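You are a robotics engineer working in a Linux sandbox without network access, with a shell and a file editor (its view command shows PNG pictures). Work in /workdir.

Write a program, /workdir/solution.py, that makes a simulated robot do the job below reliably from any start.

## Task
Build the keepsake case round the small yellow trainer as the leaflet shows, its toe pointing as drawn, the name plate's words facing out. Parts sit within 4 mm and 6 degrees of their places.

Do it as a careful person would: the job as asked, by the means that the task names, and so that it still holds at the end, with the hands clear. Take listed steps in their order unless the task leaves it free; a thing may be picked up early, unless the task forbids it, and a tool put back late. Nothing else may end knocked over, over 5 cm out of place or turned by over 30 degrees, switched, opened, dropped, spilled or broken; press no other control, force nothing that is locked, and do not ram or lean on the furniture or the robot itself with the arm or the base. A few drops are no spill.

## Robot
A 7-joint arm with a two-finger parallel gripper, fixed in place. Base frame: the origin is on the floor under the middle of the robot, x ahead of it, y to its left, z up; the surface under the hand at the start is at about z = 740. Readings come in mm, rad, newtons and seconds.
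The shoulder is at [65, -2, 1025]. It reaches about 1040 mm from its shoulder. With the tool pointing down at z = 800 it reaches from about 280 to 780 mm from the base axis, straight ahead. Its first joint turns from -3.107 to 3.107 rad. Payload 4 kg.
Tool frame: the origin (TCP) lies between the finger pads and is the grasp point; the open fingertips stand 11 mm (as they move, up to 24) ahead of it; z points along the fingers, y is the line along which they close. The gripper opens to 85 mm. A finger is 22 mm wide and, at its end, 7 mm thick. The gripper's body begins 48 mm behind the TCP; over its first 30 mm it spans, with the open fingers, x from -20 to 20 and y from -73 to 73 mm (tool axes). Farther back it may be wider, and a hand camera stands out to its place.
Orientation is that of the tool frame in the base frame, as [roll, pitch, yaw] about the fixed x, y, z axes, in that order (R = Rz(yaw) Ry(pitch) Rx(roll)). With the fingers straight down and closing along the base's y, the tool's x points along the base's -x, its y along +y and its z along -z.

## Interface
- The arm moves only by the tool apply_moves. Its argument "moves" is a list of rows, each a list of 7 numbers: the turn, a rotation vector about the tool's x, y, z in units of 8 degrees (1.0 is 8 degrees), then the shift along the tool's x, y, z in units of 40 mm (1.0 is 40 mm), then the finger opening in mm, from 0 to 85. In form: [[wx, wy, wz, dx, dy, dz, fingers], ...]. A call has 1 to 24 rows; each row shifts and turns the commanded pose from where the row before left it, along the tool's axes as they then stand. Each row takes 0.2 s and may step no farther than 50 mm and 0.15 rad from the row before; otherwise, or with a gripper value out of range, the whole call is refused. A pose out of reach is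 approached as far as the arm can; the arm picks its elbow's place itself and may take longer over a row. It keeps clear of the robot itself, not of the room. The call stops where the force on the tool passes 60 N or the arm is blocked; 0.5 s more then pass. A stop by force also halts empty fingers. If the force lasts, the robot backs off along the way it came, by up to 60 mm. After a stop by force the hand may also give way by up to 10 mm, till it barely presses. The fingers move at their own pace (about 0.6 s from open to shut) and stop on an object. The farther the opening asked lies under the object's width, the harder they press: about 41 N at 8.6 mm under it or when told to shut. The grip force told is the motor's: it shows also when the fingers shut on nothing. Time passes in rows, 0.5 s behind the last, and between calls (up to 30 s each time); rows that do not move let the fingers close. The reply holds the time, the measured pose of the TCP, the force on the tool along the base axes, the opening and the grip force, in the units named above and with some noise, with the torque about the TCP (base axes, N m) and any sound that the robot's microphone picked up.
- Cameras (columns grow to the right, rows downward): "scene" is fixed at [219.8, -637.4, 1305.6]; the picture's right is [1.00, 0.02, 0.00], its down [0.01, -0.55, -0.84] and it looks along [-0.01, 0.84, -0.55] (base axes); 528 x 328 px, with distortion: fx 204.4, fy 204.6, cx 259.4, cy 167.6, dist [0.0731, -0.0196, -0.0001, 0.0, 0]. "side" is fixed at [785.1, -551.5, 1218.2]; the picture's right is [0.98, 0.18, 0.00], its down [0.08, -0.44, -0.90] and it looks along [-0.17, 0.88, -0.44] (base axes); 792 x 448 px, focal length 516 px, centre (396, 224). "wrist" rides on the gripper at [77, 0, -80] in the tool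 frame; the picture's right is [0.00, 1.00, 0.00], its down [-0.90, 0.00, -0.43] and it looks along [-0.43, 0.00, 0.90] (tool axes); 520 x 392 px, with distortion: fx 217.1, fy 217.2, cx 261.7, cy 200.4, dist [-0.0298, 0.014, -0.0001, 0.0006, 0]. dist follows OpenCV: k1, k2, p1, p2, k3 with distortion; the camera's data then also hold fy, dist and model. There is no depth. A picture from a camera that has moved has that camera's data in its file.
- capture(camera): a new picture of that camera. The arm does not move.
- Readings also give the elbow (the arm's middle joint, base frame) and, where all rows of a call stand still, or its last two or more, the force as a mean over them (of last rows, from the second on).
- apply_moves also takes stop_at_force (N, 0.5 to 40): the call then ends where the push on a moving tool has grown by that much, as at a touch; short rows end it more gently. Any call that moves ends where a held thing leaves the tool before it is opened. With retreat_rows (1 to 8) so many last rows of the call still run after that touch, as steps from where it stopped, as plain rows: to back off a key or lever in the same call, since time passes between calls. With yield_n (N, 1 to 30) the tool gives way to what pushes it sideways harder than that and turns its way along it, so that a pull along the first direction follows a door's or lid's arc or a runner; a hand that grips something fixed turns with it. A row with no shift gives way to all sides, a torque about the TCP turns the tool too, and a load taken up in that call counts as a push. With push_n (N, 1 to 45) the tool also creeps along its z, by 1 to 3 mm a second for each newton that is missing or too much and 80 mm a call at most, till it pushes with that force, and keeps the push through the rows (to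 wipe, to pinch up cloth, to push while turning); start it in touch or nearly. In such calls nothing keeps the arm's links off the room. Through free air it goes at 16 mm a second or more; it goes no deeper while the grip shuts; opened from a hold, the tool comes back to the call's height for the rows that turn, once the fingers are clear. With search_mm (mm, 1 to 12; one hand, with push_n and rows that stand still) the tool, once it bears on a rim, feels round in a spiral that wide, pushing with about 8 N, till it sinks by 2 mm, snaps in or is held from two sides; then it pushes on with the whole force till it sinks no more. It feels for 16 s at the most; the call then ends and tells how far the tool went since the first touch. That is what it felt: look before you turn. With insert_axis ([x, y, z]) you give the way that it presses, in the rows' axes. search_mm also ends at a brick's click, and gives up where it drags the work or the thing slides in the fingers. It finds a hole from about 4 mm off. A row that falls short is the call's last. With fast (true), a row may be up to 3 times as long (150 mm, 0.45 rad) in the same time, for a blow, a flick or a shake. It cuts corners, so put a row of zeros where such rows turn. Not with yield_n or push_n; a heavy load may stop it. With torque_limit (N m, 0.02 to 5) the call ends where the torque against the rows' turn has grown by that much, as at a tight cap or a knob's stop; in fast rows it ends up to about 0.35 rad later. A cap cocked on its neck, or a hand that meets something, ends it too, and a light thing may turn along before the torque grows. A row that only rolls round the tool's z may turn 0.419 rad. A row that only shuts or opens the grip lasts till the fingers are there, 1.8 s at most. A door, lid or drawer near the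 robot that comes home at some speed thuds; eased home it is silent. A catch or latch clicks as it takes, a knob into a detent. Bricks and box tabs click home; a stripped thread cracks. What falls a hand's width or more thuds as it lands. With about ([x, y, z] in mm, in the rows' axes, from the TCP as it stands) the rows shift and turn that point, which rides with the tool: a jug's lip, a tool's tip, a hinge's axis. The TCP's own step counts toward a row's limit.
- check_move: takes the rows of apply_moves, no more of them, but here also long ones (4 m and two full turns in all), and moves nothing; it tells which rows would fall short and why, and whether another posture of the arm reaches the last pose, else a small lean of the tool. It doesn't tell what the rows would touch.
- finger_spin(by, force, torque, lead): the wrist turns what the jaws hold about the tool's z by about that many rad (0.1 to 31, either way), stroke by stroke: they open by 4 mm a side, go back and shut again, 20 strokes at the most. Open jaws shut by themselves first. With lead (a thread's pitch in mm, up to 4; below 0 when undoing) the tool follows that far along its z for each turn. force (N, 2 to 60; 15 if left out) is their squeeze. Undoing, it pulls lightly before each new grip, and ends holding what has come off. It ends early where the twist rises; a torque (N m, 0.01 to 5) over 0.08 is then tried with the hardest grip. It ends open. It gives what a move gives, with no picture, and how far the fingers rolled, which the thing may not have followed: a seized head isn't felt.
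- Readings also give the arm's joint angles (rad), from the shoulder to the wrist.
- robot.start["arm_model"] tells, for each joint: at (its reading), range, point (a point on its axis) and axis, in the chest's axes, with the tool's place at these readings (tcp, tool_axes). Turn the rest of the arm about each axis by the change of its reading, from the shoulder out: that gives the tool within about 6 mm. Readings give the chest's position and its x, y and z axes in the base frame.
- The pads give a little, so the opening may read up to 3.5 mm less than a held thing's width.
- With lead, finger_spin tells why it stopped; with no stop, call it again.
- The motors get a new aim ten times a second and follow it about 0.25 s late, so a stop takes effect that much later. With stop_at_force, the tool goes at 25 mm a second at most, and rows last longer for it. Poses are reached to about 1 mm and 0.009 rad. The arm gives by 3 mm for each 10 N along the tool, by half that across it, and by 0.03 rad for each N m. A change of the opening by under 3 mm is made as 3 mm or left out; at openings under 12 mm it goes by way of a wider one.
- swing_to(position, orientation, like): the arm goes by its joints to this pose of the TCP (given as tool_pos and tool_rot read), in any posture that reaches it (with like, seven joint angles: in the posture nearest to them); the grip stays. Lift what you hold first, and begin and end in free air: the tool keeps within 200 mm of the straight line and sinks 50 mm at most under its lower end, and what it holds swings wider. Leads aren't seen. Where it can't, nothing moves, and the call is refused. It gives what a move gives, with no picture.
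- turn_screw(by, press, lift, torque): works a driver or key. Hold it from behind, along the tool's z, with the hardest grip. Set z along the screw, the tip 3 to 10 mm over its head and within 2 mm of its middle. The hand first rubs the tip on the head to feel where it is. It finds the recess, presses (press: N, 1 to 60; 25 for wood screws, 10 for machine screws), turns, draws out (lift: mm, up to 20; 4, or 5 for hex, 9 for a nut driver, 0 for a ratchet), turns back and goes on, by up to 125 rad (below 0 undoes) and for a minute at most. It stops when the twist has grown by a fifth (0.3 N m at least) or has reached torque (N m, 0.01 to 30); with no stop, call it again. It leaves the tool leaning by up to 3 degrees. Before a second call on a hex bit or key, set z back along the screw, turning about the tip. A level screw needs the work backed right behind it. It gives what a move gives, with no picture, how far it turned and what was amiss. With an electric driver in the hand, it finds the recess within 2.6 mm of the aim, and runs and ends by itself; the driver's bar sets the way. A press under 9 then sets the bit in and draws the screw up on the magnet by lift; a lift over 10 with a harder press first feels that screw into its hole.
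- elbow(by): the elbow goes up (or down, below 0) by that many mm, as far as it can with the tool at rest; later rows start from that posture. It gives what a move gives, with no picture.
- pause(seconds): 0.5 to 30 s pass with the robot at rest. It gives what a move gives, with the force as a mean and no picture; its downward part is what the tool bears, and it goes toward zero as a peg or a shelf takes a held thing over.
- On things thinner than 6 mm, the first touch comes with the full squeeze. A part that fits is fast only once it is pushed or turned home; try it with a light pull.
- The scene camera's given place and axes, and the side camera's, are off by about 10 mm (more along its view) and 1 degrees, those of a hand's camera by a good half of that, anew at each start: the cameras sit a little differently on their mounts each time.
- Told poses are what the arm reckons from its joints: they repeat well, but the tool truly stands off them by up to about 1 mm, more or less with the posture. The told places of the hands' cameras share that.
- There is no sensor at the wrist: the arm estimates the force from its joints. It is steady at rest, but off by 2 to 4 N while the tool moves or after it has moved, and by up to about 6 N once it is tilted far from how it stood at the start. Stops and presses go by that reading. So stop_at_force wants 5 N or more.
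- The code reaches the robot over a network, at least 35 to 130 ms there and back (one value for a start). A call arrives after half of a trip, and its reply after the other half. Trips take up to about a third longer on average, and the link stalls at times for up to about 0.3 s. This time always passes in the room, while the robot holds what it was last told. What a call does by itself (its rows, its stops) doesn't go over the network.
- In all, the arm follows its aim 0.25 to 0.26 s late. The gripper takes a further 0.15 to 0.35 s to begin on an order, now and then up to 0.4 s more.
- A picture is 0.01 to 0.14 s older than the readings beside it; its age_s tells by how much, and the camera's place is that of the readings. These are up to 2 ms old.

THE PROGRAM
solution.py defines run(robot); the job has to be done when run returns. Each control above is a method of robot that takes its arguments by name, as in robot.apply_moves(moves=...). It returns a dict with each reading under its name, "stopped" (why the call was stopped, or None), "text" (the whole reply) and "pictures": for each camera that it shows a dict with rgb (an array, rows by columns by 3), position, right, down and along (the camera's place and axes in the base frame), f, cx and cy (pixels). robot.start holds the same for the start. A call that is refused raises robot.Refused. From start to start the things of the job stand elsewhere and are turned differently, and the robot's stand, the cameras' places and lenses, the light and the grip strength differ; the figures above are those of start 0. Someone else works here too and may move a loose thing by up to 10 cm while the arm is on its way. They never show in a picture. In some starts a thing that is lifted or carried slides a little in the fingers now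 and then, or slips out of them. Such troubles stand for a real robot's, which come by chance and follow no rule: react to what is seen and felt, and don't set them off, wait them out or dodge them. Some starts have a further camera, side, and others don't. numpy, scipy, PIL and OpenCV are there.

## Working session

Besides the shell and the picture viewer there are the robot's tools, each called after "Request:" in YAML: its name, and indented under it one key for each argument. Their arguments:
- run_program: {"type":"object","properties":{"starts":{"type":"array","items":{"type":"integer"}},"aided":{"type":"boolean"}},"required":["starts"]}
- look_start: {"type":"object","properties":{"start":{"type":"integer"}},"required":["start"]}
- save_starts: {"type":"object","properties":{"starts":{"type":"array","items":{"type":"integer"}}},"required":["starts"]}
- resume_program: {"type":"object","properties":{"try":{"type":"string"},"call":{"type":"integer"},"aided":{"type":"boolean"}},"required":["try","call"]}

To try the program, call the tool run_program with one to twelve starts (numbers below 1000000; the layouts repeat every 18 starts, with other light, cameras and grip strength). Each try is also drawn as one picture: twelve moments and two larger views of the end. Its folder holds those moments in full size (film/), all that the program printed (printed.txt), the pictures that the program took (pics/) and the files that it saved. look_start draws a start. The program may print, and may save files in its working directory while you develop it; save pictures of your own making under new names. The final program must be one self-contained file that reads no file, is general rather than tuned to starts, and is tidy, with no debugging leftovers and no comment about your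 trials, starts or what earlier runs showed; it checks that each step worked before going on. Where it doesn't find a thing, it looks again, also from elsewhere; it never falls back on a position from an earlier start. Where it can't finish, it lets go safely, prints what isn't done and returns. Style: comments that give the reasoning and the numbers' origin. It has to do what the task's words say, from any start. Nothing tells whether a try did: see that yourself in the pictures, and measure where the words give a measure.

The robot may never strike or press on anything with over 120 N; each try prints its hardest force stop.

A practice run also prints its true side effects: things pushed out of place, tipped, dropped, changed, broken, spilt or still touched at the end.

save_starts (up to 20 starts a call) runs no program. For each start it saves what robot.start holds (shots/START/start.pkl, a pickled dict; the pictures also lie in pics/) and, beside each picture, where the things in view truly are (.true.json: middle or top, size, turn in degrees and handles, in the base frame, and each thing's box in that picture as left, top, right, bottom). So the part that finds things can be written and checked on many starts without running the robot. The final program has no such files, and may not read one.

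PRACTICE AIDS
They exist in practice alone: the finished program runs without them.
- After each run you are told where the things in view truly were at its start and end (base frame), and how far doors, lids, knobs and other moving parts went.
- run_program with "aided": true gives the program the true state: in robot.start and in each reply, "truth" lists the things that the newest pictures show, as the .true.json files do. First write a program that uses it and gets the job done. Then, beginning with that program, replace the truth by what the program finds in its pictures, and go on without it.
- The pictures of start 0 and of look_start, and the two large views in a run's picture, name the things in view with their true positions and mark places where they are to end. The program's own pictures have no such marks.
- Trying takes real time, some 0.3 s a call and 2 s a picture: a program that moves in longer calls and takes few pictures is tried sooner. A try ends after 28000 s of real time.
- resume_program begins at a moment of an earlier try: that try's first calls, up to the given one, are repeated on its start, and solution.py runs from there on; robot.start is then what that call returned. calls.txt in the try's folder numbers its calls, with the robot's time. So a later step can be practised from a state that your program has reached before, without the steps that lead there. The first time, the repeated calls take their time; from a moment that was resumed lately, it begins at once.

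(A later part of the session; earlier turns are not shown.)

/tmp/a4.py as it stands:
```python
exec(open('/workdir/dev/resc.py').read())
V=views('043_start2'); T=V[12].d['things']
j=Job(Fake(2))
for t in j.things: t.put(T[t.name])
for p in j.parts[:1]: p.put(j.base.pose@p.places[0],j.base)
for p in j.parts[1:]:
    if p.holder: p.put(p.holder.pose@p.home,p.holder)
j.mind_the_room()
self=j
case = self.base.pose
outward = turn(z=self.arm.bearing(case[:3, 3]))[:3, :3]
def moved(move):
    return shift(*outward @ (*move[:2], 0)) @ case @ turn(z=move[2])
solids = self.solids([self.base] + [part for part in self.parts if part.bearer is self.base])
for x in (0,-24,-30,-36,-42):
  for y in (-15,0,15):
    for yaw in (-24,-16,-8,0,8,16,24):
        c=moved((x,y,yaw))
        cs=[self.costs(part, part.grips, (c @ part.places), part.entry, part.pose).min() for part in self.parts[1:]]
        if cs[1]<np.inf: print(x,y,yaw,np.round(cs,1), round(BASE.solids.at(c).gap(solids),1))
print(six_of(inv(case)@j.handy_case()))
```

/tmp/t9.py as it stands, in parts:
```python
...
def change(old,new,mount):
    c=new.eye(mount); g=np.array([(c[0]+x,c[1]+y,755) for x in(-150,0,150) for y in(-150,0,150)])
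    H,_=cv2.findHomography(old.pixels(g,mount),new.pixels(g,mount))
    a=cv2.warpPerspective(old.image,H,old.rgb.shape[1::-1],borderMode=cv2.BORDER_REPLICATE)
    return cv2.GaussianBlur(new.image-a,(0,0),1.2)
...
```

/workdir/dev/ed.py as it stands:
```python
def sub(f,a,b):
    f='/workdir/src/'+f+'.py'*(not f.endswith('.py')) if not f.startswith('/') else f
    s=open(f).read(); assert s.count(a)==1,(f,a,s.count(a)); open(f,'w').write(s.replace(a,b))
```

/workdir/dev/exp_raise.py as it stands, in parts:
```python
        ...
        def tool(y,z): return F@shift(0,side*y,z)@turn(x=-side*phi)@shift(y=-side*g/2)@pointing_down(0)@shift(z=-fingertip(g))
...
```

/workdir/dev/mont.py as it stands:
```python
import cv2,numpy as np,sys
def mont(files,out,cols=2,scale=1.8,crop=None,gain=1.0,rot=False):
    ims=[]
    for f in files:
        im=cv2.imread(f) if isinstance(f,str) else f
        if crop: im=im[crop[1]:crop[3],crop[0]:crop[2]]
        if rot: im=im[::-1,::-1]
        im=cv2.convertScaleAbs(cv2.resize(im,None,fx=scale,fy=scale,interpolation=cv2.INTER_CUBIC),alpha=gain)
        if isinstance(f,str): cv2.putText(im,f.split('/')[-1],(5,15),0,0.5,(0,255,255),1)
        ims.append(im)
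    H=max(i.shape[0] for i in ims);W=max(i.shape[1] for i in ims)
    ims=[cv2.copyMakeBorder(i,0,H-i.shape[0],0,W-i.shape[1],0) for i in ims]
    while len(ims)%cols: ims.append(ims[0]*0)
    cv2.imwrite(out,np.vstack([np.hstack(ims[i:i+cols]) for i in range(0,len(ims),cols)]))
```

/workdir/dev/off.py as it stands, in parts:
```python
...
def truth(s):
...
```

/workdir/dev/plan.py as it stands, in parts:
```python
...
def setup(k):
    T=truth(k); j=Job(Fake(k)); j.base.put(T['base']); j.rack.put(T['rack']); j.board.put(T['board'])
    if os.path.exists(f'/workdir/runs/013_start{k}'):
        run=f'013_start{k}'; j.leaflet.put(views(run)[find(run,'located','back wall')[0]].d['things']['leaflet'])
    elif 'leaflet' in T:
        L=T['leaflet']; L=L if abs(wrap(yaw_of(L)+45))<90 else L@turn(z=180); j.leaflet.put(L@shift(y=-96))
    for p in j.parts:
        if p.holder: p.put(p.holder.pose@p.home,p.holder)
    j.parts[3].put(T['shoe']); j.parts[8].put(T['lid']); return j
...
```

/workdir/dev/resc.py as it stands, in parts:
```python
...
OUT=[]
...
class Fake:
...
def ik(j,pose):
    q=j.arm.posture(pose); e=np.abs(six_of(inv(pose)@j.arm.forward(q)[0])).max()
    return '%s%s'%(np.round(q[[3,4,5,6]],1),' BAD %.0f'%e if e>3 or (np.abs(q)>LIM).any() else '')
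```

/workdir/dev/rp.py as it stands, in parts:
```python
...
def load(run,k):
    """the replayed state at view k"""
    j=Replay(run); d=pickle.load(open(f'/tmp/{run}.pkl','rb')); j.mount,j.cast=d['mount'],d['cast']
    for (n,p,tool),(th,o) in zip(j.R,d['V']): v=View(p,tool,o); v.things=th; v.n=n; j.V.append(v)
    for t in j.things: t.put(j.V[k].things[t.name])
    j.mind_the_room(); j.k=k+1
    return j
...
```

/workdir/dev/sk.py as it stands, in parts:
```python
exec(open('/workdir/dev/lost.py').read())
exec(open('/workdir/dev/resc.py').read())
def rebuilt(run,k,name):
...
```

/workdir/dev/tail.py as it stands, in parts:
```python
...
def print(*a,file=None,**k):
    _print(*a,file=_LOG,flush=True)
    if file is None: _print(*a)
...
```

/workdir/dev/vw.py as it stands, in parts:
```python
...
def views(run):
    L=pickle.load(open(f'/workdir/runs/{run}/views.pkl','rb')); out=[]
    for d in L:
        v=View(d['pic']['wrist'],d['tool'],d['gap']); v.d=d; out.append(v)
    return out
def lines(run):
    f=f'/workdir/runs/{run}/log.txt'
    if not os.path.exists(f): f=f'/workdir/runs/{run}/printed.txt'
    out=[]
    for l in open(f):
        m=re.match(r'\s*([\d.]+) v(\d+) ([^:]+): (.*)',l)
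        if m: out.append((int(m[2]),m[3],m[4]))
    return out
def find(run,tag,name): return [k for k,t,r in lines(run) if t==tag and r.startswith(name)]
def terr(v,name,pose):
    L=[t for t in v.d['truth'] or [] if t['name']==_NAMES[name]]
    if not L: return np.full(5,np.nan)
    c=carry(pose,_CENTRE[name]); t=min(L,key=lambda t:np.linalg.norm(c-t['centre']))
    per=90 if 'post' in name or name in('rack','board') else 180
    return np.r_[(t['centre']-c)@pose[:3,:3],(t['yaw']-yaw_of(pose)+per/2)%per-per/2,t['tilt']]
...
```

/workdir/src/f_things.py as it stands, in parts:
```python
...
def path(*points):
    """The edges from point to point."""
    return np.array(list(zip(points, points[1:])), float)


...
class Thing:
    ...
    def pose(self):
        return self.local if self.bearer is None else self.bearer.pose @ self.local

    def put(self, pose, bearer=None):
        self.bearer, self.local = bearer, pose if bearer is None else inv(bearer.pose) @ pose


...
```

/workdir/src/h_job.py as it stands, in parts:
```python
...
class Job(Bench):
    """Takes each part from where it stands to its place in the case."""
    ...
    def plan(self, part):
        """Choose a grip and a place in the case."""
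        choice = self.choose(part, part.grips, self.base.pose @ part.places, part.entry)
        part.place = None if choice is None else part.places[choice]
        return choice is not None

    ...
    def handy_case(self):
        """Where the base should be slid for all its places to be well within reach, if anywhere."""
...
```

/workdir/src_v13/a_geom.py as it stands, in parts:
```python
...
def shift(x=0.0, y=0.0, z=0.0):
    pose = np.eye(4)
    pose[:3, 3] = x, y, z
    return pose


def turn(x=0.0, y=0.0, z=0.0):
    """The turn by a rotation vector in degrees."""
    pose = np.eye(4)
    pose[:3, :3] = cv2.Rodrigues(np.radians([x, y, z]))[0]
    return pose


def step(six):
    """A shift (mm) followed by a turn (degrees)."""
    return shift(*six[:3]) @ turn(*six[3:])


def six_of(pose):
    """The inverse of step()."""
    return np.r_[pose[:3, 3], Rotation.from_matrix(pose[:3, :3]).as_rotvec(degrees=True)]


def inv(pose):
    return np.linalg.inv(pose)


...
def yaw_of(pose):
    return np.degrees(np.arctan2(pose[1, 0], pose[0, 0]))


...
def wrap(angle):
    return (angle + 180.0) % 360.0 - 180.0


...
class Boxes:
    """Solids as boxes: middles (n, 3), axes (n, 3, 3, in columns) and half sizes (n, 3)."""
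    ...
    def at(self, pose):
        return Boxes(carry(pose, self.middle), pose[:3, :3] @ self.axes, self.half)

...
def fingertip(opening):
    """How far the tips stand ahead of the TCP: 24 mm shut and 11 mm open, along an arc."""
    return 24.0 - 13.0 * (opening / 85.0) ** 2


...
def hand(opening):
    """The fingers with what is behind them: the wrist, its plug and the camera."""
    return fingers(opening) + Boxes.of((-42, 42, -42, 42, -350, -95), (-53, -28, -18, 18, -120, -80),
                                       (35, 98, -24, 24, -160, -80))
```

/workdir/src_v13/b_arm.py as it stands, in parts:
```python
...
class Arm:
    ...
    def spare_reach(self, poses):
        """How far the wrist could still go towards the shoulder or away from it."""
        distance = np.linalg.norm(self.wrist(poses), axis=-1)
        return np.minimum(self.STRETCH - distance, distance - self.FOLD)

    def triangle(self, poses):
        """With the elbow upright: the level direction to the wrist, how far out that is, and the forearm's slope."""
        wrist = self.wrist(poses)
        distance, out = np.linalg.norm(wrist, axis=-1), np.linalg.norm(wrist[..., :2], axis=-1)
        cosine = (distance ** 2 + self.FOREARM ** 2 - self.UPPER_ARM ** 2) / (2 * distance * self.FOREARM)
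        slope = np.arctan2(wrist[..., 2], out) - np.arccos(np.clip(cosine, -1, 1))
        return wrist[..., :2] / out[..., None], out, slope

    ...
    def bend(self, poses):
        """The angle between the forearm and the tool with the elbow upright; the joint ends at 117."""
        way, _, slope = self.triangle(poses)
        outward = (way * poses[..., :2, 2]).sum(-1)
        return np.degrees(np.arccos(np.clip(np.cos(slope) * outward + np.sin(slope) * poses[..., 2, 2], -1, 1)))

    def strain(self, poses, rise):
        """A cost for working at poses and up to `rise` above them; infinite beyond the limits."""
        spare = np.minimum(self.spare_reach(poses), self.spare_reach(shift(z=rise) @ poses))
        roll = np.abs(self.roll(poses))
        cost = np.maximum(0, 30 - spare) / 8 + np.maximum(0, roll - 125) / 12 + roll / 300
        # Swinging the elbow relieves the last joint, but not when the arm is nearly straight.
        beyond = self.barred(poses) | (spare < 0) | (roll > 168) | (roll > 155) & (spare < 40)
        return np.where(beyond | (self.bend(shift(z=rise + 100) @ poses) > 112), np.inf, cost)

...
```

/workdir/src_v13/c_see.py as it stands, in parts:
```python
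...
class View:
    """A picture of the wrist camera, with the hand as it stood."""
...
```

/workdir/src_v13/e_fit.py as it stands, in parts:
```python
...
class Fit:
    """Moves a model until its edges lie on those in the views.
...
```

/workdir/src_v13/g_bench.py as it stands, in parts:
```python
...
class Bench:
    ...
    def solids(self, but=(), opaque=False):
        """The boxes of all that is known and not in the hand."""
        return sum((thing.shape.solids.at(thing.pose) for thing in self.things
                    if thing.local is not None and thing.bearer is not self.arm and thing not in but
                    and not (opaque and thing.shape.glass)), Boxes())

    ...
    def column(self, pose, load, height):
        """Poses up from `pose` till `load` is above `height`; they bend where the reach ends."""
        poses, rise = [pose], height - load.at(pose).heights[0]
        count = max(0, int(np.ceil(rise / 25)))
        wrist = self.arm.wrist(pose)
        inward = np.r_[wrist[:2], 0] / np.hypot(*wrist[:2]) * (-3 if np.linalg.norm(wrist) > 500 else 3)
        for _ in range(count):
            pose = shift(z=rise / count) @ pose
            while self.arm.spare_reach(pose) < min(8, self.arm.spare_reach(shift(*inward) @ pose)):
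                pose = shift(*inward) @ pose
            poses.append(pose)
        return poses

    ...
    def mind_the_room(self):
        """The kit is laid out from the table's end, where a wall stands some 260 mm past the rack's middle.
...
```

```bash
cd /workdir; cp -r src src_v14; python3 - <<'EOF'
exec(open('dev/ed.py').read())
sub('b_arm','''    def strain(self, poses, rise):
        """A cost for working at poses and up to `rise` above them; infinite beyond the limits."""
        spare = np.minimum(self.spare_reach(poses), self.spare_reach(shift(z=rise) @ poses))
''','''    def leeway(self, pose):
        """What is left of the reach (mm) or of the wrist's bend (degrees); near full stretch, they trade one for one."""
        return min(self.spare_reach(pose), 117 - self.bend(pose))

    def strain(self, poses, rise):
        """A cost for working at poses and up to `rise` above them; infinite beyond the limits."""
        lifted, clear = shift(z=rise) @ poses, shift(z=rise + 100) @ poses
        clear[..., :2, 3] -= 30 * self.triangle(poses)[0]   # higher up, the hand is free to draw in
        spare = np.minimum(self.spare_reach(poses), self.spare_reach(lifted))
''')
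sub('b_arm','''beyond | (self.bend(shift(z=rise + 100) @ poses) > 112), np.inf, cost)''','''beyond | (np.maximum(self.bend(lifted), self.bend(clear)) > 112), np.inf, cost)''')
sub('g_bench','''while self.arm.spare_reach(pose) < min(8, self.arm.spare_reach(shift(*inward) @ pose)):''','''while self.arm.leeway(pose) < min(8, self.arm.leeway(shift(*inward) @ pose)):''')
EOF
cat dev/off.py | head -30; python3 /tmp/a4.py | awk 'NR%3==0' | head -60;  python3 /tmp/a4.py | tail -1
```

```text
import sys,pickle,glob,os,numpy as np,cv2,time
sys.path.insert(0,'/workdir'); sys.path.insert(0,'/workdir/dev')
np.set_printoptions(precision=2,suppress=True,linewidth=200)
exec(''.join(open(f).read() for f in sorted(glob.glob('/workdir/src/[a-z]_*.py'))))
from mont import mont
def pose_of(r):
    p=shift(*r['tool_pos']); p[:3,:3]=Rotation.from_euler('xyz',r['tool_rot']).as_matrix(); return p
def load(run):
    log=pickle.load(open(f'/workdir/runs/{run}/log.pkl','rb')); V={}; truth={}
    for k,r in log.items():
        if 'wrist' not in r['pictures']: continue
        V[k]=View(r['pictures']['wrist'],pose_of(r['last']),r['last']['finger_gap']); V[k].truth=r.get('truth')
    return V
import json
def truth(s):
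    T={}
    for f in glob.glob(f'/workdir/shots/{s}/**/*.true.json',recursive=True):
        d=json.load(open(f)); d=d if isinstance(d,list) else d.get('things',d)
        for t in d:
            L=T.setdefault(t['name'],[])
            if not any(u['centre']==t['centre'] for u in L): L.append(t)
    out={}
    P=lambda t,z: shift(t['centre'][0],t['centre'][1],z)@turn(z=t['yaw'])
    out['base']=P(T['oak case base'][0],760)@shift(y=10.6)
    out['wall']=P(T['case back wall'][0],867); out['rack']=out['wall']@shift(0,-70,-118)
    out['plate']=P(T['name plate'][0],779); out['board']=out['plate']@shift(75,128,-30)
    out['shoe']=P(T['small yellow trainer'][0],749); out['lid']=P(T['oak case lid'][0],T['oak case lid'][0]['centre'][2]+18)
    out['posts']=[P(t,867) for t in T['grooved post']]; out['shorts']=[P(t,849) for t in T['short pane']]; out['long']=P(T['long pane'][0],849)
    if 'leaflet' in T: out['leaflet']=P(T['leaflet'][0],740)
    return out
0 -15 -8 [0.3 7.8 2.1 0.3 inf 0.1 0.5 3.7] 34.7
0 -15 16 [0.4 8.1 2.  0.2 2.2 0.8 1.4 3.6] 13.2
0 0 -16 [0.2 7.  2.1 0.3 inf 0.1 0.5 3.7] 30.3
0 0 8 [0.3 8.4 2.  0.2 3.5 0.2 0.6 3.7] 14.5
0 15 -24 [0.2 6.2 2.2 0.3 inf 0.1 0.4 3.8] 21.0
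0 15 0 [0.3 8.1 2.1 0.2 6.6 0.1 0.5 3.7] 14.6
0 15 24 [0.4 6.4 2.  0.2 2.2 1.2 1.8 3.6] -9.0
-24 -15 -8 [0.3 6.1 2.1 0.3 6.1 0.1 0.5 3.7] 57.2
-24 -15 16 [0.4 4.  2.  0.2 2.1 0.2 1.4 3.6] 15.4
-24 0 -16 [0.2 6.1 2.1 0.3 inf 0.1 0.5 3.7] 53.8
-24 0 8 [0.3 5.1 2.  0.2 2.3 0.2 0.7 3.7] 12.4
-24 15 -24 [0.2 6.  2.2 0.3 inf 0.1 0.4 3.8] 24.5
-24 15 0 [0.3 6.1 2.1 0.2 4.3 0.1 0.5 3.7] 11.5
-24 15 24 [0.4 3.5 2.  0.1 1.2 0.2 1.8 3.6] -9.0
-30 -15 -8 [0.3 5.7 2.1 0.3 5.4 0.1 0.5 3.7] 56.5
-30 -15 16 [0.4 3.3 2.  0.2 1.4 0.2 1.4 3.6] 14.7
-30 0 -16 [0.2 6.1 2.1 0.3 inf 0.1 0.5 3.7] 55.8
-30 0 8 [0.3 4.4 2.1 0.2 2.3 0.2 0.7 3.7] 11.6
-30 15 -24 [0.2 3.9 2.2 0.3 inf 0.1 0.4 3.8] 23.7
-30 15 0 [0.3 5.4 2.1 0.2 3.6 0.1 0.5 3.7] 10.8
-30 15 24 [0.4 3.3 2.  0.1 1.2 0.2 1.8 3.6] -9.0
-36 -15 -8 [0.3 5.  2.1 0.3 4.7 0.1 0.5 3.7] 55.7
-36 -15 16 [0.4 3.1 2.  0.2 1.2 0.2 1.4 3.6] 13.9
-36 0 -16 [0.2 3.9 2.1 0.3 inf 0.1 0.5 3.7] 55.1
-36 0 8 [0.3 3.7 2.1 0.2 2.3 0.2 0.7 3.7] 10.9
-36 15 -24 [0.2 3.2 2.2 0.3 inf 0.1 0.4 3.8] 22.9
-36 15 0 [0.3 4.6 2.1 0.2 3.3 0.1 0.5 3.7] 10.0
-36 15 24 [0.4 3.3 2.  0.1 1.2 0.2 1.8 3.6] -9.0
-42 -15 -8 [0.3 3.7 2.1 0.3 4.  0.1 0.5 3.7] 54.9
-42 -15 16 [0.4 3.1 2.  0.2 1.2 0.2 1.4 3.6] 13.2
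-42 0 -16 [0.2 3.2 2.1 0.3 7.8 0.1 0.5 3.7] 54.3
-42 0 8 [0.3 3.  2.1 0.2 1.9 0.2 0.7 3.7] 10.1
-42 15 -24 [0.2 2.4 2.2 0.3 inf 0.1 0.4 3.8] 22.2
-42 15 0 [0.3 3.8 2.1 0.2 2.8 0.1 0.5 3.7] 9.2
-42 15 24 [0.4 3.2 2.  0.1 1.2 0.2 1.8 3.6] -9.0
[-38.79  16.1    0.     0.     0.     8.  ]
```

```bash
cd /workdir; cat > dev/allplan.py <<'EOF'
exec(open('/workdir/dev/resc.py').read())
def setup(k):
    T=truth(k); j=Job(Fake(k)); j.base.put(T['base']); j.rack.put(T['rack']); j.board.put(T['board'])
    if os.path.exists(f'/workdir/runs/013_start{k}'):
        run=f'013_start{k}'; j.leaflet.put(views(run)[find(run,'located','back wall')[0]].d['things']['leaflet'])
    elif 'leaflet' in T:
        L=T['leaflet']; L=L if abs(wrap(yaw_of(L)+45))<90 else L@turn(z=180); j.leaflet.put(L@shift(y=-96))
    for p in j.parts:
        if p.holder: p.put(p.holder.pose@p.home,p.holder)
    j.parts[3].put(T['shoe']); j.parts[8].put(T['lid']); j.mind_the_room(); return j
for k in map(int,sys.argv[1:] or range(18)):
    j=setup(k); out=[]
    for p in j.parts:
        if p is j.parts[1]:
            g=j.handy_case()
            if g is not None:
                m=six_of(inv(j.base.pose)@g); out.append('SLIDE %.0f/%.0f'%(np.hypot(*m[:2]),m[5])); j.base.put(j.base.pose@step(m*0.92))
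        if not j.plan(p): out.append('NONE'); p.put(j.base.pose@p.places[0],j.base); continue
        bad=''; load=hand(p.grip.width)+p.shape.solids.at(inv(p.grip.pose))
        for end in (p.pose,j.base.pose@p.place):
            for q in j.column(end@p.grip.pose,load,j.safe+10):
                r=ik(j,q)
                if 'BAD' in r: bad=r
        out.append('%.1f%s'%(OUT[-1][2],bad)); p.put(j.base.pose@p.place,j.base)
    print(k,*out,flush=True)
EOF
time python3 dev/allplan.py
```

```text
0 4.3 SLIDE 30/0 1.2 0.9 2.7 3.0 1.1 0.9 3.0 2.5
1 0.9 0.9 1.2 1.3 1.4 1.1 0.9 3.0 2.0
2 0.9 SLIDE 42/8 1.1 4.1 2.8 1.3 3.9 1.0 3.2 4.7
3 4.2 SLIDE 24/20 3.4 1.1 4.0 5.4 1.0 1.0 2.9 4.0
4 0.9 SLIDE 42/20 1.1 5.8 2.7 1.4 5.2 1.0 3.1 2.6
5 1.2 1.4 1.2 1.1 1.3 1.2 1.2 4.8 2.9
6 0.9 1.1 2.3 1.2 1.3 2.1 1.0 3.1 2.6
7 4.4 SLIDE 0/24 2.3 1.0 2.8 5.9 1.0 1.0 2.8 2.7
8 0.9 SLIDE 42/0 1.2 4.3 5.5 1.3 1.9 1.0 4.1 5.5
9 3.6 2.1 1.0 1.3 1.4 1.1 1.0 3.0 1.9
10 3.9 1.2 1.0 1.3 2.2 1.1 1.0 3.0 3.1Traceback (most recent call last):
  File "/workdir/dev/allplan.py", line 12, in <module>
    j=setup(k); out=[]
  File "/workdir/dev/allplan.py", line 5, in setup
    run=f'013_start{k}'; j.leaflet.put(views(run)[find(run,'located','back wall')[0]].d['things']['leaflet'])
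                                       ~~~~~^^^^^
  File "<string>", line 6, in views
FileNotFoundError: [Errno 2] No such file or directory: '/workdir/runs/013_start11/views.pkl'

real	0m30.100s
user	0m27.525s
sys	0m2.558s
```

```bash
cd /workdir; sed -i "s#if os.path.exists(f'/workdir/runs/013_start{k}'):#if os.path.exists(f'/workdir/runs/013_start{k}/views.pkl'):#" dev/allplan.py; python3 dev/allplan.py 11 12 13 14 15 16 17; cat runs/043_start10/log.txt | sed -n '/plan: right post/,$p' | cut -c1-220 | head -70
```

```text
11 0.9 1.0 1.3 1.3 2.2 1.2 1.0 3.0 1.1
12 0.9 1.1 1.3 1.3 1.4 1.1 1.0 3.0 2.6
13 2.3 1.4 1.0 1.2 1.3 1.4 1.3 2.6 3.2
14 0.9 1.1 1.3 1.2 1.4 1.1 1.0 3.1 1.9
15 3.5 1.2 1.0 1.4 1.4 1.0 1.0 2.9 1.3
16 1.2 1.5 1.1 1.3 1.3 0.9 1.0 2.8 3.4
17 3.3 1.4 1.0 1.3 1.5 1.1 1.0 3.0 1.9
```

```bash
cd /workdir; grep -n 'Trouble' runs/043_start10/log.txt | head -3; sed -n '30,100p' runs/043_start10/log.txt | cut -c1-230
```

```text
72:Trouble with the left post: the left post does not go in.
94:Trouble with the left post: the left post does not go in.
99:Trouble with the left post: the left post finds nothing to rest on.
 135.7 v12 placed: back wall {sup 0.96/0.93 n388 d [-0.1 -0.2  0.6  0.   0.  -0. ] ±[0.1 0.  0.1 0.  0.  0. ] TRUE-EST[-0.6 -0.0 -0.1 yaw 0.1 tilt 0]} [-0.12 -0.22  0.62  0.    0.   -0.03]
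IN back wall
 135.7 v12 handy: [ 0.  0.  0.  0.  0. -8.]
 148.3 v13 confirm: base {sup 0.93/0.91 n189 d [-0.1 -0.2  0.1  0.   0.  -0.1] ±[0.1 0.1 0.2 0.  0.  0.1] TRUE-EST[0.1 0.1 -0.6 yaw 0.1 tilt 0]}
 148.3 v13 twins: back wall [0.9, 0.73]
 148.3 v13 twins: back wall [0.75, 0.57]
 148.3 v13 twins: back wall [0.7, 0.74]
 148.3 v13 twins: back wall [0.48, 0.51]
 148.3 v13 twins: back wall [0.44, 0.47]
 148.3 v13 located: back wall {sup 0.90/0.68 n308 d [-0.   0.   0.1  0.   0.   0. ] ±[0.1 0.  0.1 0.  0.  0. ] TRUE-EST[-0.8 -0.1 -0.5 yaw 0.1 tilt 0]}
 148.3 v13 plan: back wall 0.8 20 1 [ -0.    -0.   -12.03   0.   180.     0.  ]
 158.6 v14 before the grip: back wall {sup 0.91/0.82 n625 d [-0.1  0.1  0.   0.   0.  -0. ] ±[0.1 0.  0.1 0.  0.  0. ] TRUE-EST[-0.8 -0.2 -0.5 yaw 0.1 tilt 0]} {sup 0.92/0.92 n344 d [-0.1  0.1 -0.1  0.   0.  -0. ] ±[0.1 0.  0.2 0.
   TRUTH NEW case back wall [537.0, 245.0, 805.0] -158.0 0 was [544.0, 248.0, 805.0] -152.0
 176.8 v15 confirm: base {sup 0.98/0.96 n231 d [ 1.1  0.1 -0.1  0.   0.   1.2] ±[0.1 0.1 0.1 0.  0.  0. ] TRUE-EST[-0.7 0.3 -0.4 yaw 0.2 tilt 0]}
 176.8 v15 slid: [ 1.87 -0.34  0.    0.    0.   -6.03]
 182.3 v16 confirm: board {sup 1.00/1.00 n50 d [-0.2  0.1 -0.1  0.   0.   0. ] ±[0.2 0.2 0.2 0.  0.  0.1] TRUE-EST[0.1 -0.0 -0.4 yaw 0.1 tilt 0]}
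 182.3 v16 twins: left post [0.88]
 182.3 v16 located: left post {sup 0.88/0.88 n100 d [-0.  0.  0.  0.  0.  0.] ±[0.1 0.1 0.3 0.  0.  0.5] TRUE-EST[0.3 0.4 -0.6 yaw 0.0 tilt 0]}
 182.3 v16 plan: left post 1.3 25 1 [ -0.    -0.    -9.58   0.   180.     0.  ]
 191.4 v17 before the grip: left post {sup 0.86/0.78 n238 d [0.  0.4 0.7 0.  0.  0.6] ±[0.1 0.1 0.2 0.  0.  0.4] TRUE-EST[0.3 0.0 -1.3 yaw -0.5 tilt 0]} {sup 0.84/0.64 n164 d [0.  0.4 0.2 0.  0.  2.8] ±[0.2 0.1 0.3 0.  0.  0.4] TR
 197.5 v18 gripped: left post 17.8 {sup 0.96/0.96 n92 d [ 0.6  0.1 -0.4 -0.5 -0.1 -0.2] ±[0.5 0.1 0.6 0.1 0.2 0.3] TRUE-EST[0.8 -0.0 -0.7 yaw -0.8 tilt 0]} believed TRUE-EST[0.3 0.4 -0.3 yaw -0.6 tilt 0]
 199.7 v18 plan: left post 0.8 1 1 [ -0.    -0.    -9.58   0.   180.     0.  ]
 216.7 v19 hover: left post believed TRUE-EST[-0.3 -0.1 -15.5 yaw -0.1 tilt 2]
 216.7 v19 confirm: base {sup 0.99/0.98 n93 d [-0.6  0.2 -0.   0.   0.  -0.1] ±[0.1 0.1 0.3 0.  0.  0.1] TRUE-EST[-0.0 0.2 -0.5 yaw 0.3 tilt 0]}
   [apply_moves] 221.1 stopped=stopped in row 8: the force on the tool changed by as much as was asked; the commanded pose now lies on the row's line, as far along as the tool got sound=None F=[0.8, 0.1, -0.9] gap=17.8
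 221.1 v19 felt: left post [0 0] 27.9 [ 0.8  0.1 -0.9]
   [apply_moves] 228.6 stopped=stopped in row 16: the force on the tool changed by as much as was asked; the commanded pose now lies on the row's line, as far along as the tool got sound=None F=[-0.7, 1.1, 1.3] gap=17.8
 228.6 v19 felt: left post [ 0 -6] 28.0 [-0.7  1.1  1.3]
   [apply_moves] 235.4 stopped=stopped in row 6: the force on the tool changed by as much as was asked; the commanded pose now lies on the row's line, as far along as the tool got sound=None F=[-0.8, -0.1, 0.1] gap=17.8
 235.4 v19 felt: left post [0 0] 12.5 [-0.8 -0.1  0.1]
   [apply_moves] 242.4 stopped=stopped in row 6: the force on the tool changed by as much as was asked; the commanded pose now lies on the row's line, as far along as the tool got sound=None F=[-1.3, -0.3, 0.2] gap=17.8
 242.4 v19 felt: left post [0.  1.5] 12.7 [-1.3 -0.3  0.2]
   [apply_moves] 249.6 stopped=stopped in row 6: the force on the tool changed by as much as was asked; the commanded pose now lies on the row's line, as far along as the tool got sound=None F=[-1.2, 0.0, 0.4] gap=17.8
 249.6 v19 felt: left post [-0.  -1.5] 12.7 [-1.2  0.   0.4]
   [apply_moves] 256.7 stopped=stopped in row 6: the force on the tool changed by as much as was asked; the commanded pose now lies on the row's line, as far along as the tool got sound=None F=[-0.6, 0.1, 0.1] gap=17.8
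 256.7 v19 felt: left post [1.3  0.75] 11.9 [-0.6  0.1  0.1]
   [apply_moves] 263.9 stopped=stopped in row 6: the force on the tool changed by as much as was asked; the commanded pose now lies on the row's line, as far along as the tool got sound=None F=[-0.6, 0.1, 1.2] gap=17.8
 263.9 v19 felt: left post [-1.3  -0.75] 12.0 [-0.6  0.1  1.2]
   [apply_moves] 271.1 stopped=stopped in row 6: the force on the tool changed by as much as was asked; the commanded pose now lies on the row's line, as far along as the tool got sound=None F=[-1.2, -0.7, 0.7] gap=17.8
 271.1 v19 felt: left post [-1.3   0.75] 11.8 [-1.2 -0.7  0.7]
   [apply_moves] 278.1 stopped=stopped in row 6: the force on the tool changed by as much as was asked; the commanded pose now lies on the row's line, as far along as the tool got sound=None F=[-0.2, -0.1, 0.3] gap=17.8
 278.1 v19 felt: left post [ 1.3  -0.75] 11.3 [-0.2 -0.1  0.3]
Trouble with the left post: the left post does not go in.
 278.1 v19 plan: left post 0.8 1 1 [ -0.    -0.    -9.58   0.   180.     0.  ]
 288.8 v20 hover: left post believed TRUE-EST[6.7 0.0 1.4 yaw 0.4 tilt 11]
 288.8 v20 confirm: base {sup 0.95/0.93 n104 d [0.1 0.2 0.  0.  0.  0. ] ±[0.1 0.1 0.3 0.  0.  0.1] TRUE-EST[-0.1 -0.0 -0.5 yaw 0.3 tilt 0]}
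 290.0 v21 in hand: left post [ 4.74 -0.   -1.89  0.   -3.99 -0.  ] {sup 0.75/0.75 n118 d [ 5.3  0.1 -2.3 -0.2 -4.1 -0.2] ±[0.5 0.1 0.7 0.1 0.2 0.3] TRUE-EST[8.3 -0.2 -1.6 yaw 0.2 tilt 11]} believed TRUE-EST[6.7 0.0 1.5 yaw 0.4 ti
 290.0 v21 SLID: left post [ 4.74 -0.   -1.89  0.   -3.99 -0.  ]
   [apply_moves] 296.3 stopped=stopped in row 13: the force on the tool changed by as much as was asked; the commanded pose now lies on the row's line, as far along as the tool got sound=None F=[-0.1, -0.8, 0.4] gap=17.8
 296.3 v21 felt: left post [0 0] 14.2 [-0.1 -0.8  0.4]
   [apply_moves] 304.0 stopped=stopped in row 16: the force on the tool changed by as much as was asked; the commanded pose now lies on the row's line, as far along as the tool got sound=None F=[-0.3, 0.4, 0.0] gap=17.8
 304.0 v21 felt: left post [ 0 -6] 14.1 [-0.3  0.4  0. ]
 310.7 v21 felt: left post [0 0] 11.9 [ 1.3 -0.1 17. ]
   [apply_moves] 316.4 stopped=stopped in row 7: the force on the tool changed by as much as was asked; the commanded pose now lies on the row's line, as far along as the tool got sound=None F=[-2.0, -0.7, 0.6] gap=17.8
 316.4 v21 felt: left post [0.  1.5] 11.6 [-2.  -0.7  0.6]
   [apply_moves] 323.6 stopped=stopped in row 6: the force on the tool changed by as much as was asked; the commanded pose now lies on the row's line, as far along as the tool got sound=None F=[-1.4, 0.3, 0.2] gap=17.8
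 323.6 v21 felt: left post [-0.  -1.5] 10.6 [-1.4  0.3  0.2]
   [apply_moves] 330.9 stopped=stopped in row 6: the force on the tool changed by as much as was asked; the commanded pose now lies on the row's line, as far along as the tool got sound=None F=[0.4, -0.7, 0.6] gap=17.8
 330.9 v21 felt: left post [1.3  0.75] 10.0 [ 0.4 -0.7  0.6]
   [apply_moves] 338.6 stopped=stopped in row 6: the force on the tool changed by as much as was asked; the commanded pose now lies on the row's line, as far along as the tool got sound=None F=[-0.5, -0.5, -0.1] gap=17.8
 338.6 v21 felt: left post [-1.3  -0.75] 9.7 [-0.5 -0.5 -0.1]
 345.8 v21 felt: left post [-1.3   0.75] 8.9 [ 0.7 -1.4  9.6]
   [apply_moves] 353.7 stopped=stopped in row 6: the force on the tool changed by as much as was asked; the commanded pose now lies on the row's line, as far along as the tool got sound=None F=[-1.2, 0.8, -0.2] gap=17.8
 353.7 v21 felt: left post [ 1.3  -0.75] 8.3 [-1.2  0.8 -0.2]
Trouble with the left post: the left post does not go in.
 353.7 v21 plan: left post 1.7 1 1 [ -0.    -0.    -9.58   0.   180.     0.  ]
 353.7 v21 rest: left post [591.76 132.2  867.75   0.     0.   -41.46] [0. 0. 1.] 4 tilt 0.9 0.0
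 364.7 v22 confirm: board {sup 1.00/1.00 n73 d [-0.5  0.1 -0.3  0.   0.   0. ] ±[0.2 0.2 0.2 0.  0.  0.1] TRUE-EST[0.7 -0.1 -0.2 yaw 0.0 tilt 0]}
 383.6 v22 felt: left post [0 0] -3.0 [-0.3 -1.2  0.1]
Trouble with the left post: the left post finds nothing to rest on.
 383.6 v22 plan: left post 1.7 1 1 [ -0.    -0.    -9.58   0.   180.     0.  ]
```

```bash
cd /workdir; cat dev/slides.py; grep -h 'hover: .*\(post\|wall\|plate\|lid\)' runs/*/log.txt /dev/null | wc -l; grep 'hover: .*\(post\|wall\|plate\|lid\)' runs/*/log.txt | awk '{s=$0; sub(/.*TRUE-EST\[/,"",s); split(s,a," "); if (a[1]^2+a[3]^2>9) print}' | cut -c1-150; python3 - <<'EOF'
exec(open('/workdir/dev/vw.py').read())
V=views('043_start10')
im=np.hstack([cv2.resize(V[k].rgb[150:392,160:360],None,fx=2.5,fy=2.5,interpolation=cv2.INTER_CUBIC) for k in (18,19,21)])
cv2.imwrite('/tmp/m.png',im[...,::-1])
EOF
```

```text
exec(open('/workdir/dev/vw.py').read())
for run in sys.argv[1:]:
    run=os.path.basename(run); V=views(run); g=None
    for k,t,r in lines(run):
        if t not in('gripped','hover'): continue
        name=V[k].d['held'][0]; e=terr(V[k],name,V[k].d['things'][name])
        if t=='gripped': g=e; continue
        d=e-g
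        if np.abs(d[:3]).max()>1.9 or abs(d[3])>1.5 or abs(d[4])>1: print(run,k,name,'change',d.round(1),'|',re.search(r'\[.*?\]',r)[0])
463
runs/015_start21/log.txt: 634.1 v59 hover: lid believed TRUE-EST[4.2 0.1 -3.3 yaw 0.2 tilt 1]
runs/015_start21/log.txt: 732.2 v60 hover: lid believed TRUE-EST[3.9 -0.0 -1.8 yaw 0.1 tilt 3]
runs/015_start31/log.txt: 118.0 v11 hover: back wall believed TRUE-EST[-0.1 0.4 -6.9 yaw -0.4 tilt 0]
runs/015_start34/log.txt: 119.4 v11 hover: back wall believed TRUE-EST[-0.3 0.4 -8.2 yaw 0.5 tilt 0]
runs/015_start34/log.txt: 240.9 v12 hover: back wall believed TRUE-EST[-0.7 0.0 -7.6 yaw 0.5 tilt 0]
runs/020_start10/log.txt: 117.1 v11 hover: back wall believed TRUE-EST[-0.1 -0.6 -7.2 yaw -0.1 tilt 0]
runs/020_start13/log.txt: 122.8 v11 hover: back wall believed TRUE-EST[-1.1 -0.1 -7.8 yaw -0.3 tilt 0]
runs/020_start13/log.txt: 243.5 v21 hover: right post believed TRUE-EST[-1.7 0.9 -14.2 yaw 0.1 tilt 1]
runs/020_start13/log.txt: 354.4 v22 hover: right post believed TRUE-EST[-8.5 0.6 2.0 yaw 0.1 tilt 11]
runs/021_start10/log.txt: 263.1 v21 hover: back wall believed TRUE-EST[-0.0 0.2 -5.7 yaw -0.1 tilt 0]
runs/022_start48/log.txt: 391.1 v29 hover: back wall believed TRUE-EST[0.5 -0.0 -5.7 yaw -0.1 tilt 0]
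runs/022_start48/log.txt: 514.3 v39 hover: right post believed TRUE-EST[0.1 0.0 -4.5 yaw -0.0 tilt 0]
runs/022_start49/log.txt: 122.8 v11 hover: back wall believed TRUE-EST[-0.5 0.2 -4.8 yaw -0.2 tilt 0]
runs/022_start50/log.txt: 442.1 v36 hover: back wall believed TRUE-EST[0.1 1.0 -13.7 yaw 0.1 tilt 0]
runs/022_start53/log.txt: 121.7 v11 hover: back wall believed TRUE-EST[-0.3 0.2 -5.9 yaw -0.3 tilt 0]
runs/022_start53/log.txt: 184.2 v16 hover: left post believed TRUE-EST[-0.2 -0.4 -3.5 yaw 0.5 tilt 1]
runs/022_start53/log.txt: 615.5 v53 hover: lid believed TRUE-EST[0.6 -0.0 -5.5 yaw 0.5 tilt 0]
runs/022_start53/log.txt: 718.6 v54 hover: lid believed TRUE-EST[0.6 -0.0 -4.2 yaw -0.5 tilt 0]
runs/022_start59/log.txt: 544.7 v47 hover: name plate believed TRUE-EST[0.8 -1.5 -3.7 yaw -0.3 tilt 0]
runs/023_start50/log.txt: 113.8 v11 hover: back wall believed TRUE-EST[-0.0 0.4 -11.4 yaw 0.2 tilt 0]
runs/023_start50/log.txt: 609.7 v53 hover: lid believed TRUE-EST[-0.3 0.6 -4.0 yaw -0.1 tilt 1]
runs/023_start54/log.txt: 119.8 v11 hover: back wall believed TRUE-EST[0.6 0.2 -7.3 yaw 0.3 tilt 0]
runs/023_start58/log.txt: 116.3 v11 hover: back wall believed TRUE-EST[-0.3 0.4 -21.2 yaw 0.3 tilt 0]
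runs/023_start58/log.txt: 763.9 v57 hover: name plate believed TRUE-EST[-0.0 1.3 -5.0 yaw -0.1 tilt 0]
runs/023_start62/log.txt: 113.0 v11 hover: back wall believed TRUE-EST[0.5 -0.3 -5.3 yaw -0.1 tilt 0]
runs/025_start13/log.txt: 114.3 v11 hover: back wall believed TRUE-EST[-0.6 -0.7 -6.7 yaw -0.0 tilt 0]
runs/031_start91/log.txt: 117.8 v11 hover: back wall believed TRUE-EST[-1.4 0.4 -7.7 yaw -0.1 tilt 0]
runs/034_start100/log.txt: 125.8 v11 hover: back wall believed TRUE-EST[-0.7 0.1 -14.5 yaw -0.2 tilt 0]
runs/034_start100/log.txt: 290.4 v24 hover: right post believed TRUE-EST[-0.1 0.4 -3.4 yaw 0.1 tilt 0]
runs/034_start102/log.txt: 355.2 v30 hover: right post believed TRUE-EST[-0.9 0.1 -3.5 yaw -0.2 tilt 0]
runs/034_start102/log.txt: 774.0 v67 hover: lid believed TRUE-EST[0.1 0.0 -4.8 yaw -0.3 tilt 0]
runs/034_start105/log.txt: 121.5 v11 hover: back wall believed TRUE-EST[-0.7 -0.3 -4.4 yaw -0.1 tilt 0]
runs/034_start106/log.txt: 119.9 v11 hover: back wall believed TRUE-EST[-0.0 0.5 -5.5 yaw 0.3 tilt 0]
runs/034_start106/log.txt: 938.9 v76 hover: lid believed TRUE-EST[-1.0 -0.0 -8.9 yaw -0.4 tilt 0]
runs/035_start105/log.txt: 603.2 v54 hover: lid believed TRUE-EST[-1.1 0.4 -7.2 yaw -0.0 tilt 0]
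runs/043_start10/log.txt: 216.7 v19 hover: left post believed TRUE-EST[-0.3 -0.1 -15.5 yaw -0.1 tilt 2]
runs/043_start10/log.txt: 288.8 v20 hover: left post believed TRUE-EST[6.7 0.0 1.4 yaw 0.4 tilt 11]
```

View /tmp/m.png

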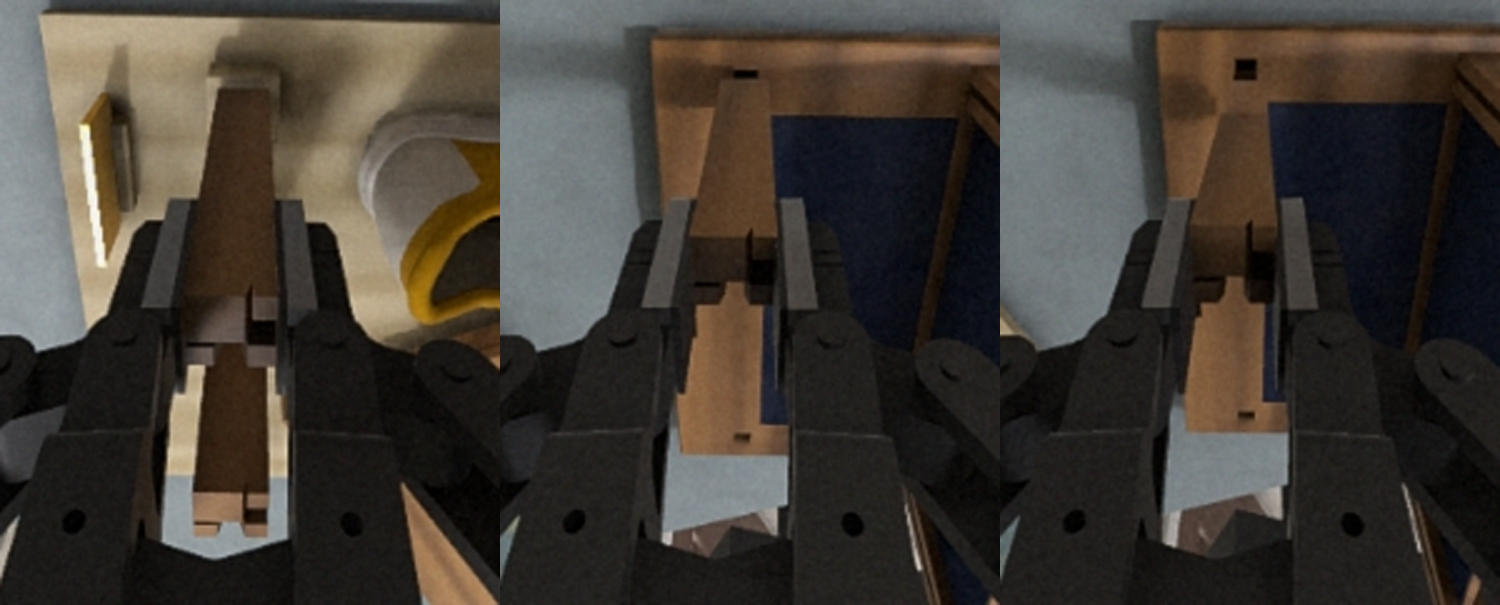

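```bash
cd /workdir; cat > dev/inhand.py <<'EOF'
exec(open('/workdir/dev/resc.py').read())
f='/workdir/dev/inhand.pkl'
if not os.path.exists(f):
    D=[]
    for run in sorted(os.listdir('/workdir/runs')):
        if run<'020' or not os.path.exists(f'/workdir/runs/{run}/views.pkl') or not os.path.exists(f'/workdir/runs/{run}/log.txt'): continue
        L=[(k,t,r) for k,t,r in lines(run) if t in('gripped','hover') and re.match('.*(post|wall|plate) ',r[:22])]
        if not L: continue
        V=views(run); g=None
        for k,t,r in L:
            if t=='gripped': g=k; continue
            if g is not None and V[k].d['held'] and V[g].d['held'] and V[k].d['held'][0]==V[g].d['held'][0] and V[k].d['truth']: D.append((run,k,V[g].d,V[k].d))
    pickle.dump(D,open(f,'wb'))
D=pickle.load(open(f,'rb'))
def mk(d):
    v=View(d['pic']['wrist'],d['tool'],d['gap']); v.d=d; return v
if __name__=='__main__':
    import collections; print(collections.Counter(d[3]['held'][0] for d in D))
EOF
time python3 dev/inhand.py
```

```text
Counter({'back wall': 60, 'left post': 59, 'right post': 57, 'name plate': 30})
real	0m9.331s
user	0m3.422s
sys	0m4.534s
```

```bash
cd /workdir; cat > /tmp/b1.py <<'EOF'
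__name__='x'
exec(open('/workdir/dev/inhand.py').read())
rng=np.random.default_rng(0); pat=sys.argv[1]
def fit(name,v,pose,spread,hunt,level=True):
    sh=SH[name]; w={'back wall':4,'name plate':60}.get(name,18)
    frame=v.tool@shift(z=fingertip(w)-11)
    if level:
        R=frame[:3,:3]; z=-pose[:3,2]; y=R[:,1]; z=z-y*(z@y); z/=np.linalg.norm(z); frame[:3,:3]=np.c_[np.cross(y,z),y,z]
    return Fit(sh.edges,sh.solids,pose,Boxes(),[v],v.d['mount'],frame,spread,hunt=hunt)
E=[]
for run,k,g,h in D:
    name=h['held'][0]
    if pat not in name: continue
    g,h=mk(g),mk(h); sh=SH[name]
    G=fit(name,g,g.d['things'][name],(3,.3,3,.3,3,.3),4); bias=G.change[:6]*(G.support>.6)
    P=h.d['things'][name]; e=terr(h,name,P)-terr(g,name,g.d['things'][name]); slid=abs(e[2])>2.5 or abs(e[4])>1.5
    if np.isnan(e).any(): continue
    P=shift(z=e[2]*slid)@P
    d=np.zeros(6) if slid else np.array([rng.uniform(-3,3),0,rng.normal()*.5,0,rng.uniform(-4,4),0])
    fr=G.frame; fr=h.tool@inv(g.tool)@fr
    Q=fr@step(d)@inv(fr)@P
    F=fit(name,h,Q,(3,.3,float(sys.argv[2]),.3,3,.3),4)
    s=(F.change[:6]-bias)*(1,0,1,0,1,0); R=F.frame@step(s)@inv(F.frame)@Q
    err=six_of(inv(P@sh.foot)@R@sh.foot); ex=(P[:3,:3]@err[:3])@fr[:3,:3]; ey=(P[:3,:3]@err[3:])@fr[:3,:3]
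    if slid or abs(ex[0])>1.2: print(run,k,name,'SLID' if slid else '    ',e.round(1),'sup %.2f %.2f'%(G.support,F.support),'bias',bias[[0,2,4]].round(1),'foot x %.1f z %.1f turn %.1f'%(ex[0],ex[2],ey[1]))
    if not slid: E.append([ex[0],ex[2],ey[1]])
E=np.abs(E); print(len(E),np.percentile(E,[50,80,90],axis=0))
EOF
time python3 /tmp/b1.py post 0.7
```

```text
022_start53 16 left post SLID [ 0.1 -1.1 -3.1  0.4  1. ] sup 0.87 0.98 bias [-1.1  0.8  0.2] foot x 0.3 z -1.2 turn -0.1
022_start56 16 left post      [ 0.6 -0.2  0.1 -0.6  0. ] sup 0.75 0.94 bias [ 0.6 -3.3 -5. ] foot x 7.4 z 2.7 turn 5.4
022_start57 21 right post      [-0.4  0.2 -0.5 -0.3  0. ] sup 0.94 0.98 bias [-0.4  0.5  1.9] foot x -3.0 z -0.4 turn -1.8
022_start58 19 left post      [-0.1  0.6 -0.7  0.   0. ] sup 0.90 0.79 bias [-0.9  0.5  0.6] foot x 5.6 z 0.4 turn 3.5
022_start58 24 right post      [ 1.8 -0.2 -0.6  0.2  0. ] sup 0.90 0.80 bias [-1.   0.8  0.3] foot x 3.4 z 0.1 turn 1.9
023_start61 24 right post      [-0.2 -0.5 -0.7 -0.   0. ] sup 0.91 0.77 bias [ 0.3 -0.4  1.3] foot x 3.6 z 0.3 turn 2.1
023_start64 31 right post      [ 0.7 -0.3 -0.7  0.1  0. ] sup 0.94 0.97 bias [ 0.8 -0.8  1.4] foot x -2.9 z 0.6 turn -1.1
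025_start10 19 left post      [-0.8 -0.6  0.1  0.5  0. ] sup 0.91 0.83 bias [-0.  -0.3  0.1] foot x 2.8 z -0.3 turn 1.2
025_start12 21 right post      [-0.1 -0.5 -1.   0.2  0. ] sup 0.88 0.95 bias [-0.9  0.7  0.3] foot x 1.3 z -0.7 turn 0.3
025_start20 22 left post      [ 0.3 -0.1 -0.3  0.3  0. ] sup 0.90 0.99 bias [-1.  -0.2 -1.1] foot x 2.7 z 0.5 turn 1.7
025_start5 21 right post      [ 0.3  0.2 -0.9 -0.1  0. ] sup 0.94 0.95 bias [0.  0.1 1.7] foot x -2.1 z -0.2 turn -1.2
027_start9 34 left post      [-0.1  0.3 -0.3 -0.9  0. ] sup 0.97 0.91 bias [-0.3  0.1  2. ] foot x -2.8 z -0.3 turn -1.6
031_start91 16 left post      [-0.5  0.7 -0.7  0.7  0. ] sup 0.92 0.83 bias [-0.6  0.4  0.4] foot x 5.8 z -0.4 turn 2.8
034_start100 24 right post SLID [-0.3  0.6 -3.4  0.   0. ] sup 0.90 0.86 bias [-0.  -0.2  0.2] foot x -0.1 z -0.7 turn 0.2
034_start102 30 right post SLID [-1.9  0.6 -2.8 -1.1  0. ] sup 0.90 0.96 bias [ 0.1 -0.2 -0.1] foot x 0.6 z 0.0 turn 0.6
034_start108 24 right post      [ 0.3 -0.  -0.5 -0.1  0. ] sup 0.96 0.94 bias [-0.3  0.   1.4] foot x -1.5 z 0.1 turn -0.7
034_start109 24 left post      [-0.6 -0.2 -0.8  0.1  0. ] sup 0.90 0.96 bias [-0.8 -0.1 -1. ] foot x 2.4 z -0.6 turn 0.9
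034_start109 29 right post      [-0.1  0.3 -0.3  1.   0. ] sup 0.97 0.94 bias [-0.4  0.   0.3] foot x -3.8 z -0.2 turn -1.9
035_start105 21 right post      [ 0.5 -0.5 -1.4  0.2  0. ] sup 0.92 0.97 bias [-0.1 -0.1  1.2] foot x -1.5 z 1.2 turn -0.8
039_start10 24 right post      [ 0.4  0.1 -1.5  0.9  0. ] sup 0.94 0.94 bias [ 0.3 -0.3  0.2] foot x 1.5 z -0.2 turn 2.8
039_start12 21 right post      [ 0.1 -1.1  0.4 -0.   0. ] sup 0.92 0.96 bias [-0.9  0.5  0.5] foot x 2.1 z -0.5 turn 0.9
039_start13 21 right post      [-0.4  1.3 -0.4  0.1  0. ] sup 0.85 0.91 bias [ 0.5 -1.3 -0.3] foot x -2.9 z 0.4 turn -1.1
039_start9 21 right post      [-0.2 -0.2 -0.4  0.4  0. ] sup 0.96 0.99 bias [-0.8  0.9  2.5] foot x -3.0 z -1.0 turn -2.2
043_start10 19 left post SLID [ -0.7  -0.5 -15.2   0.5   2. ] sup 0.96 0.89 bias [ 0.5 -0.4 -0.1] foot x 1.0 z 0.4 turn -0.1
043_start10 20 left post SLID [ 6.4 -0.4  1.6  1.  11. ] sup 0.96 0.74 bias [ 0.5 -0.4 -0.1] foot x -3.1 z -0.0 turn -4.0
111 [[0.32 0.35 0.27]
 [1.11 0.66 0.64]
 [2.76 1.   1.63]]
real	0m8.996s
user	0m8.732s
sys	0m0.396s
```

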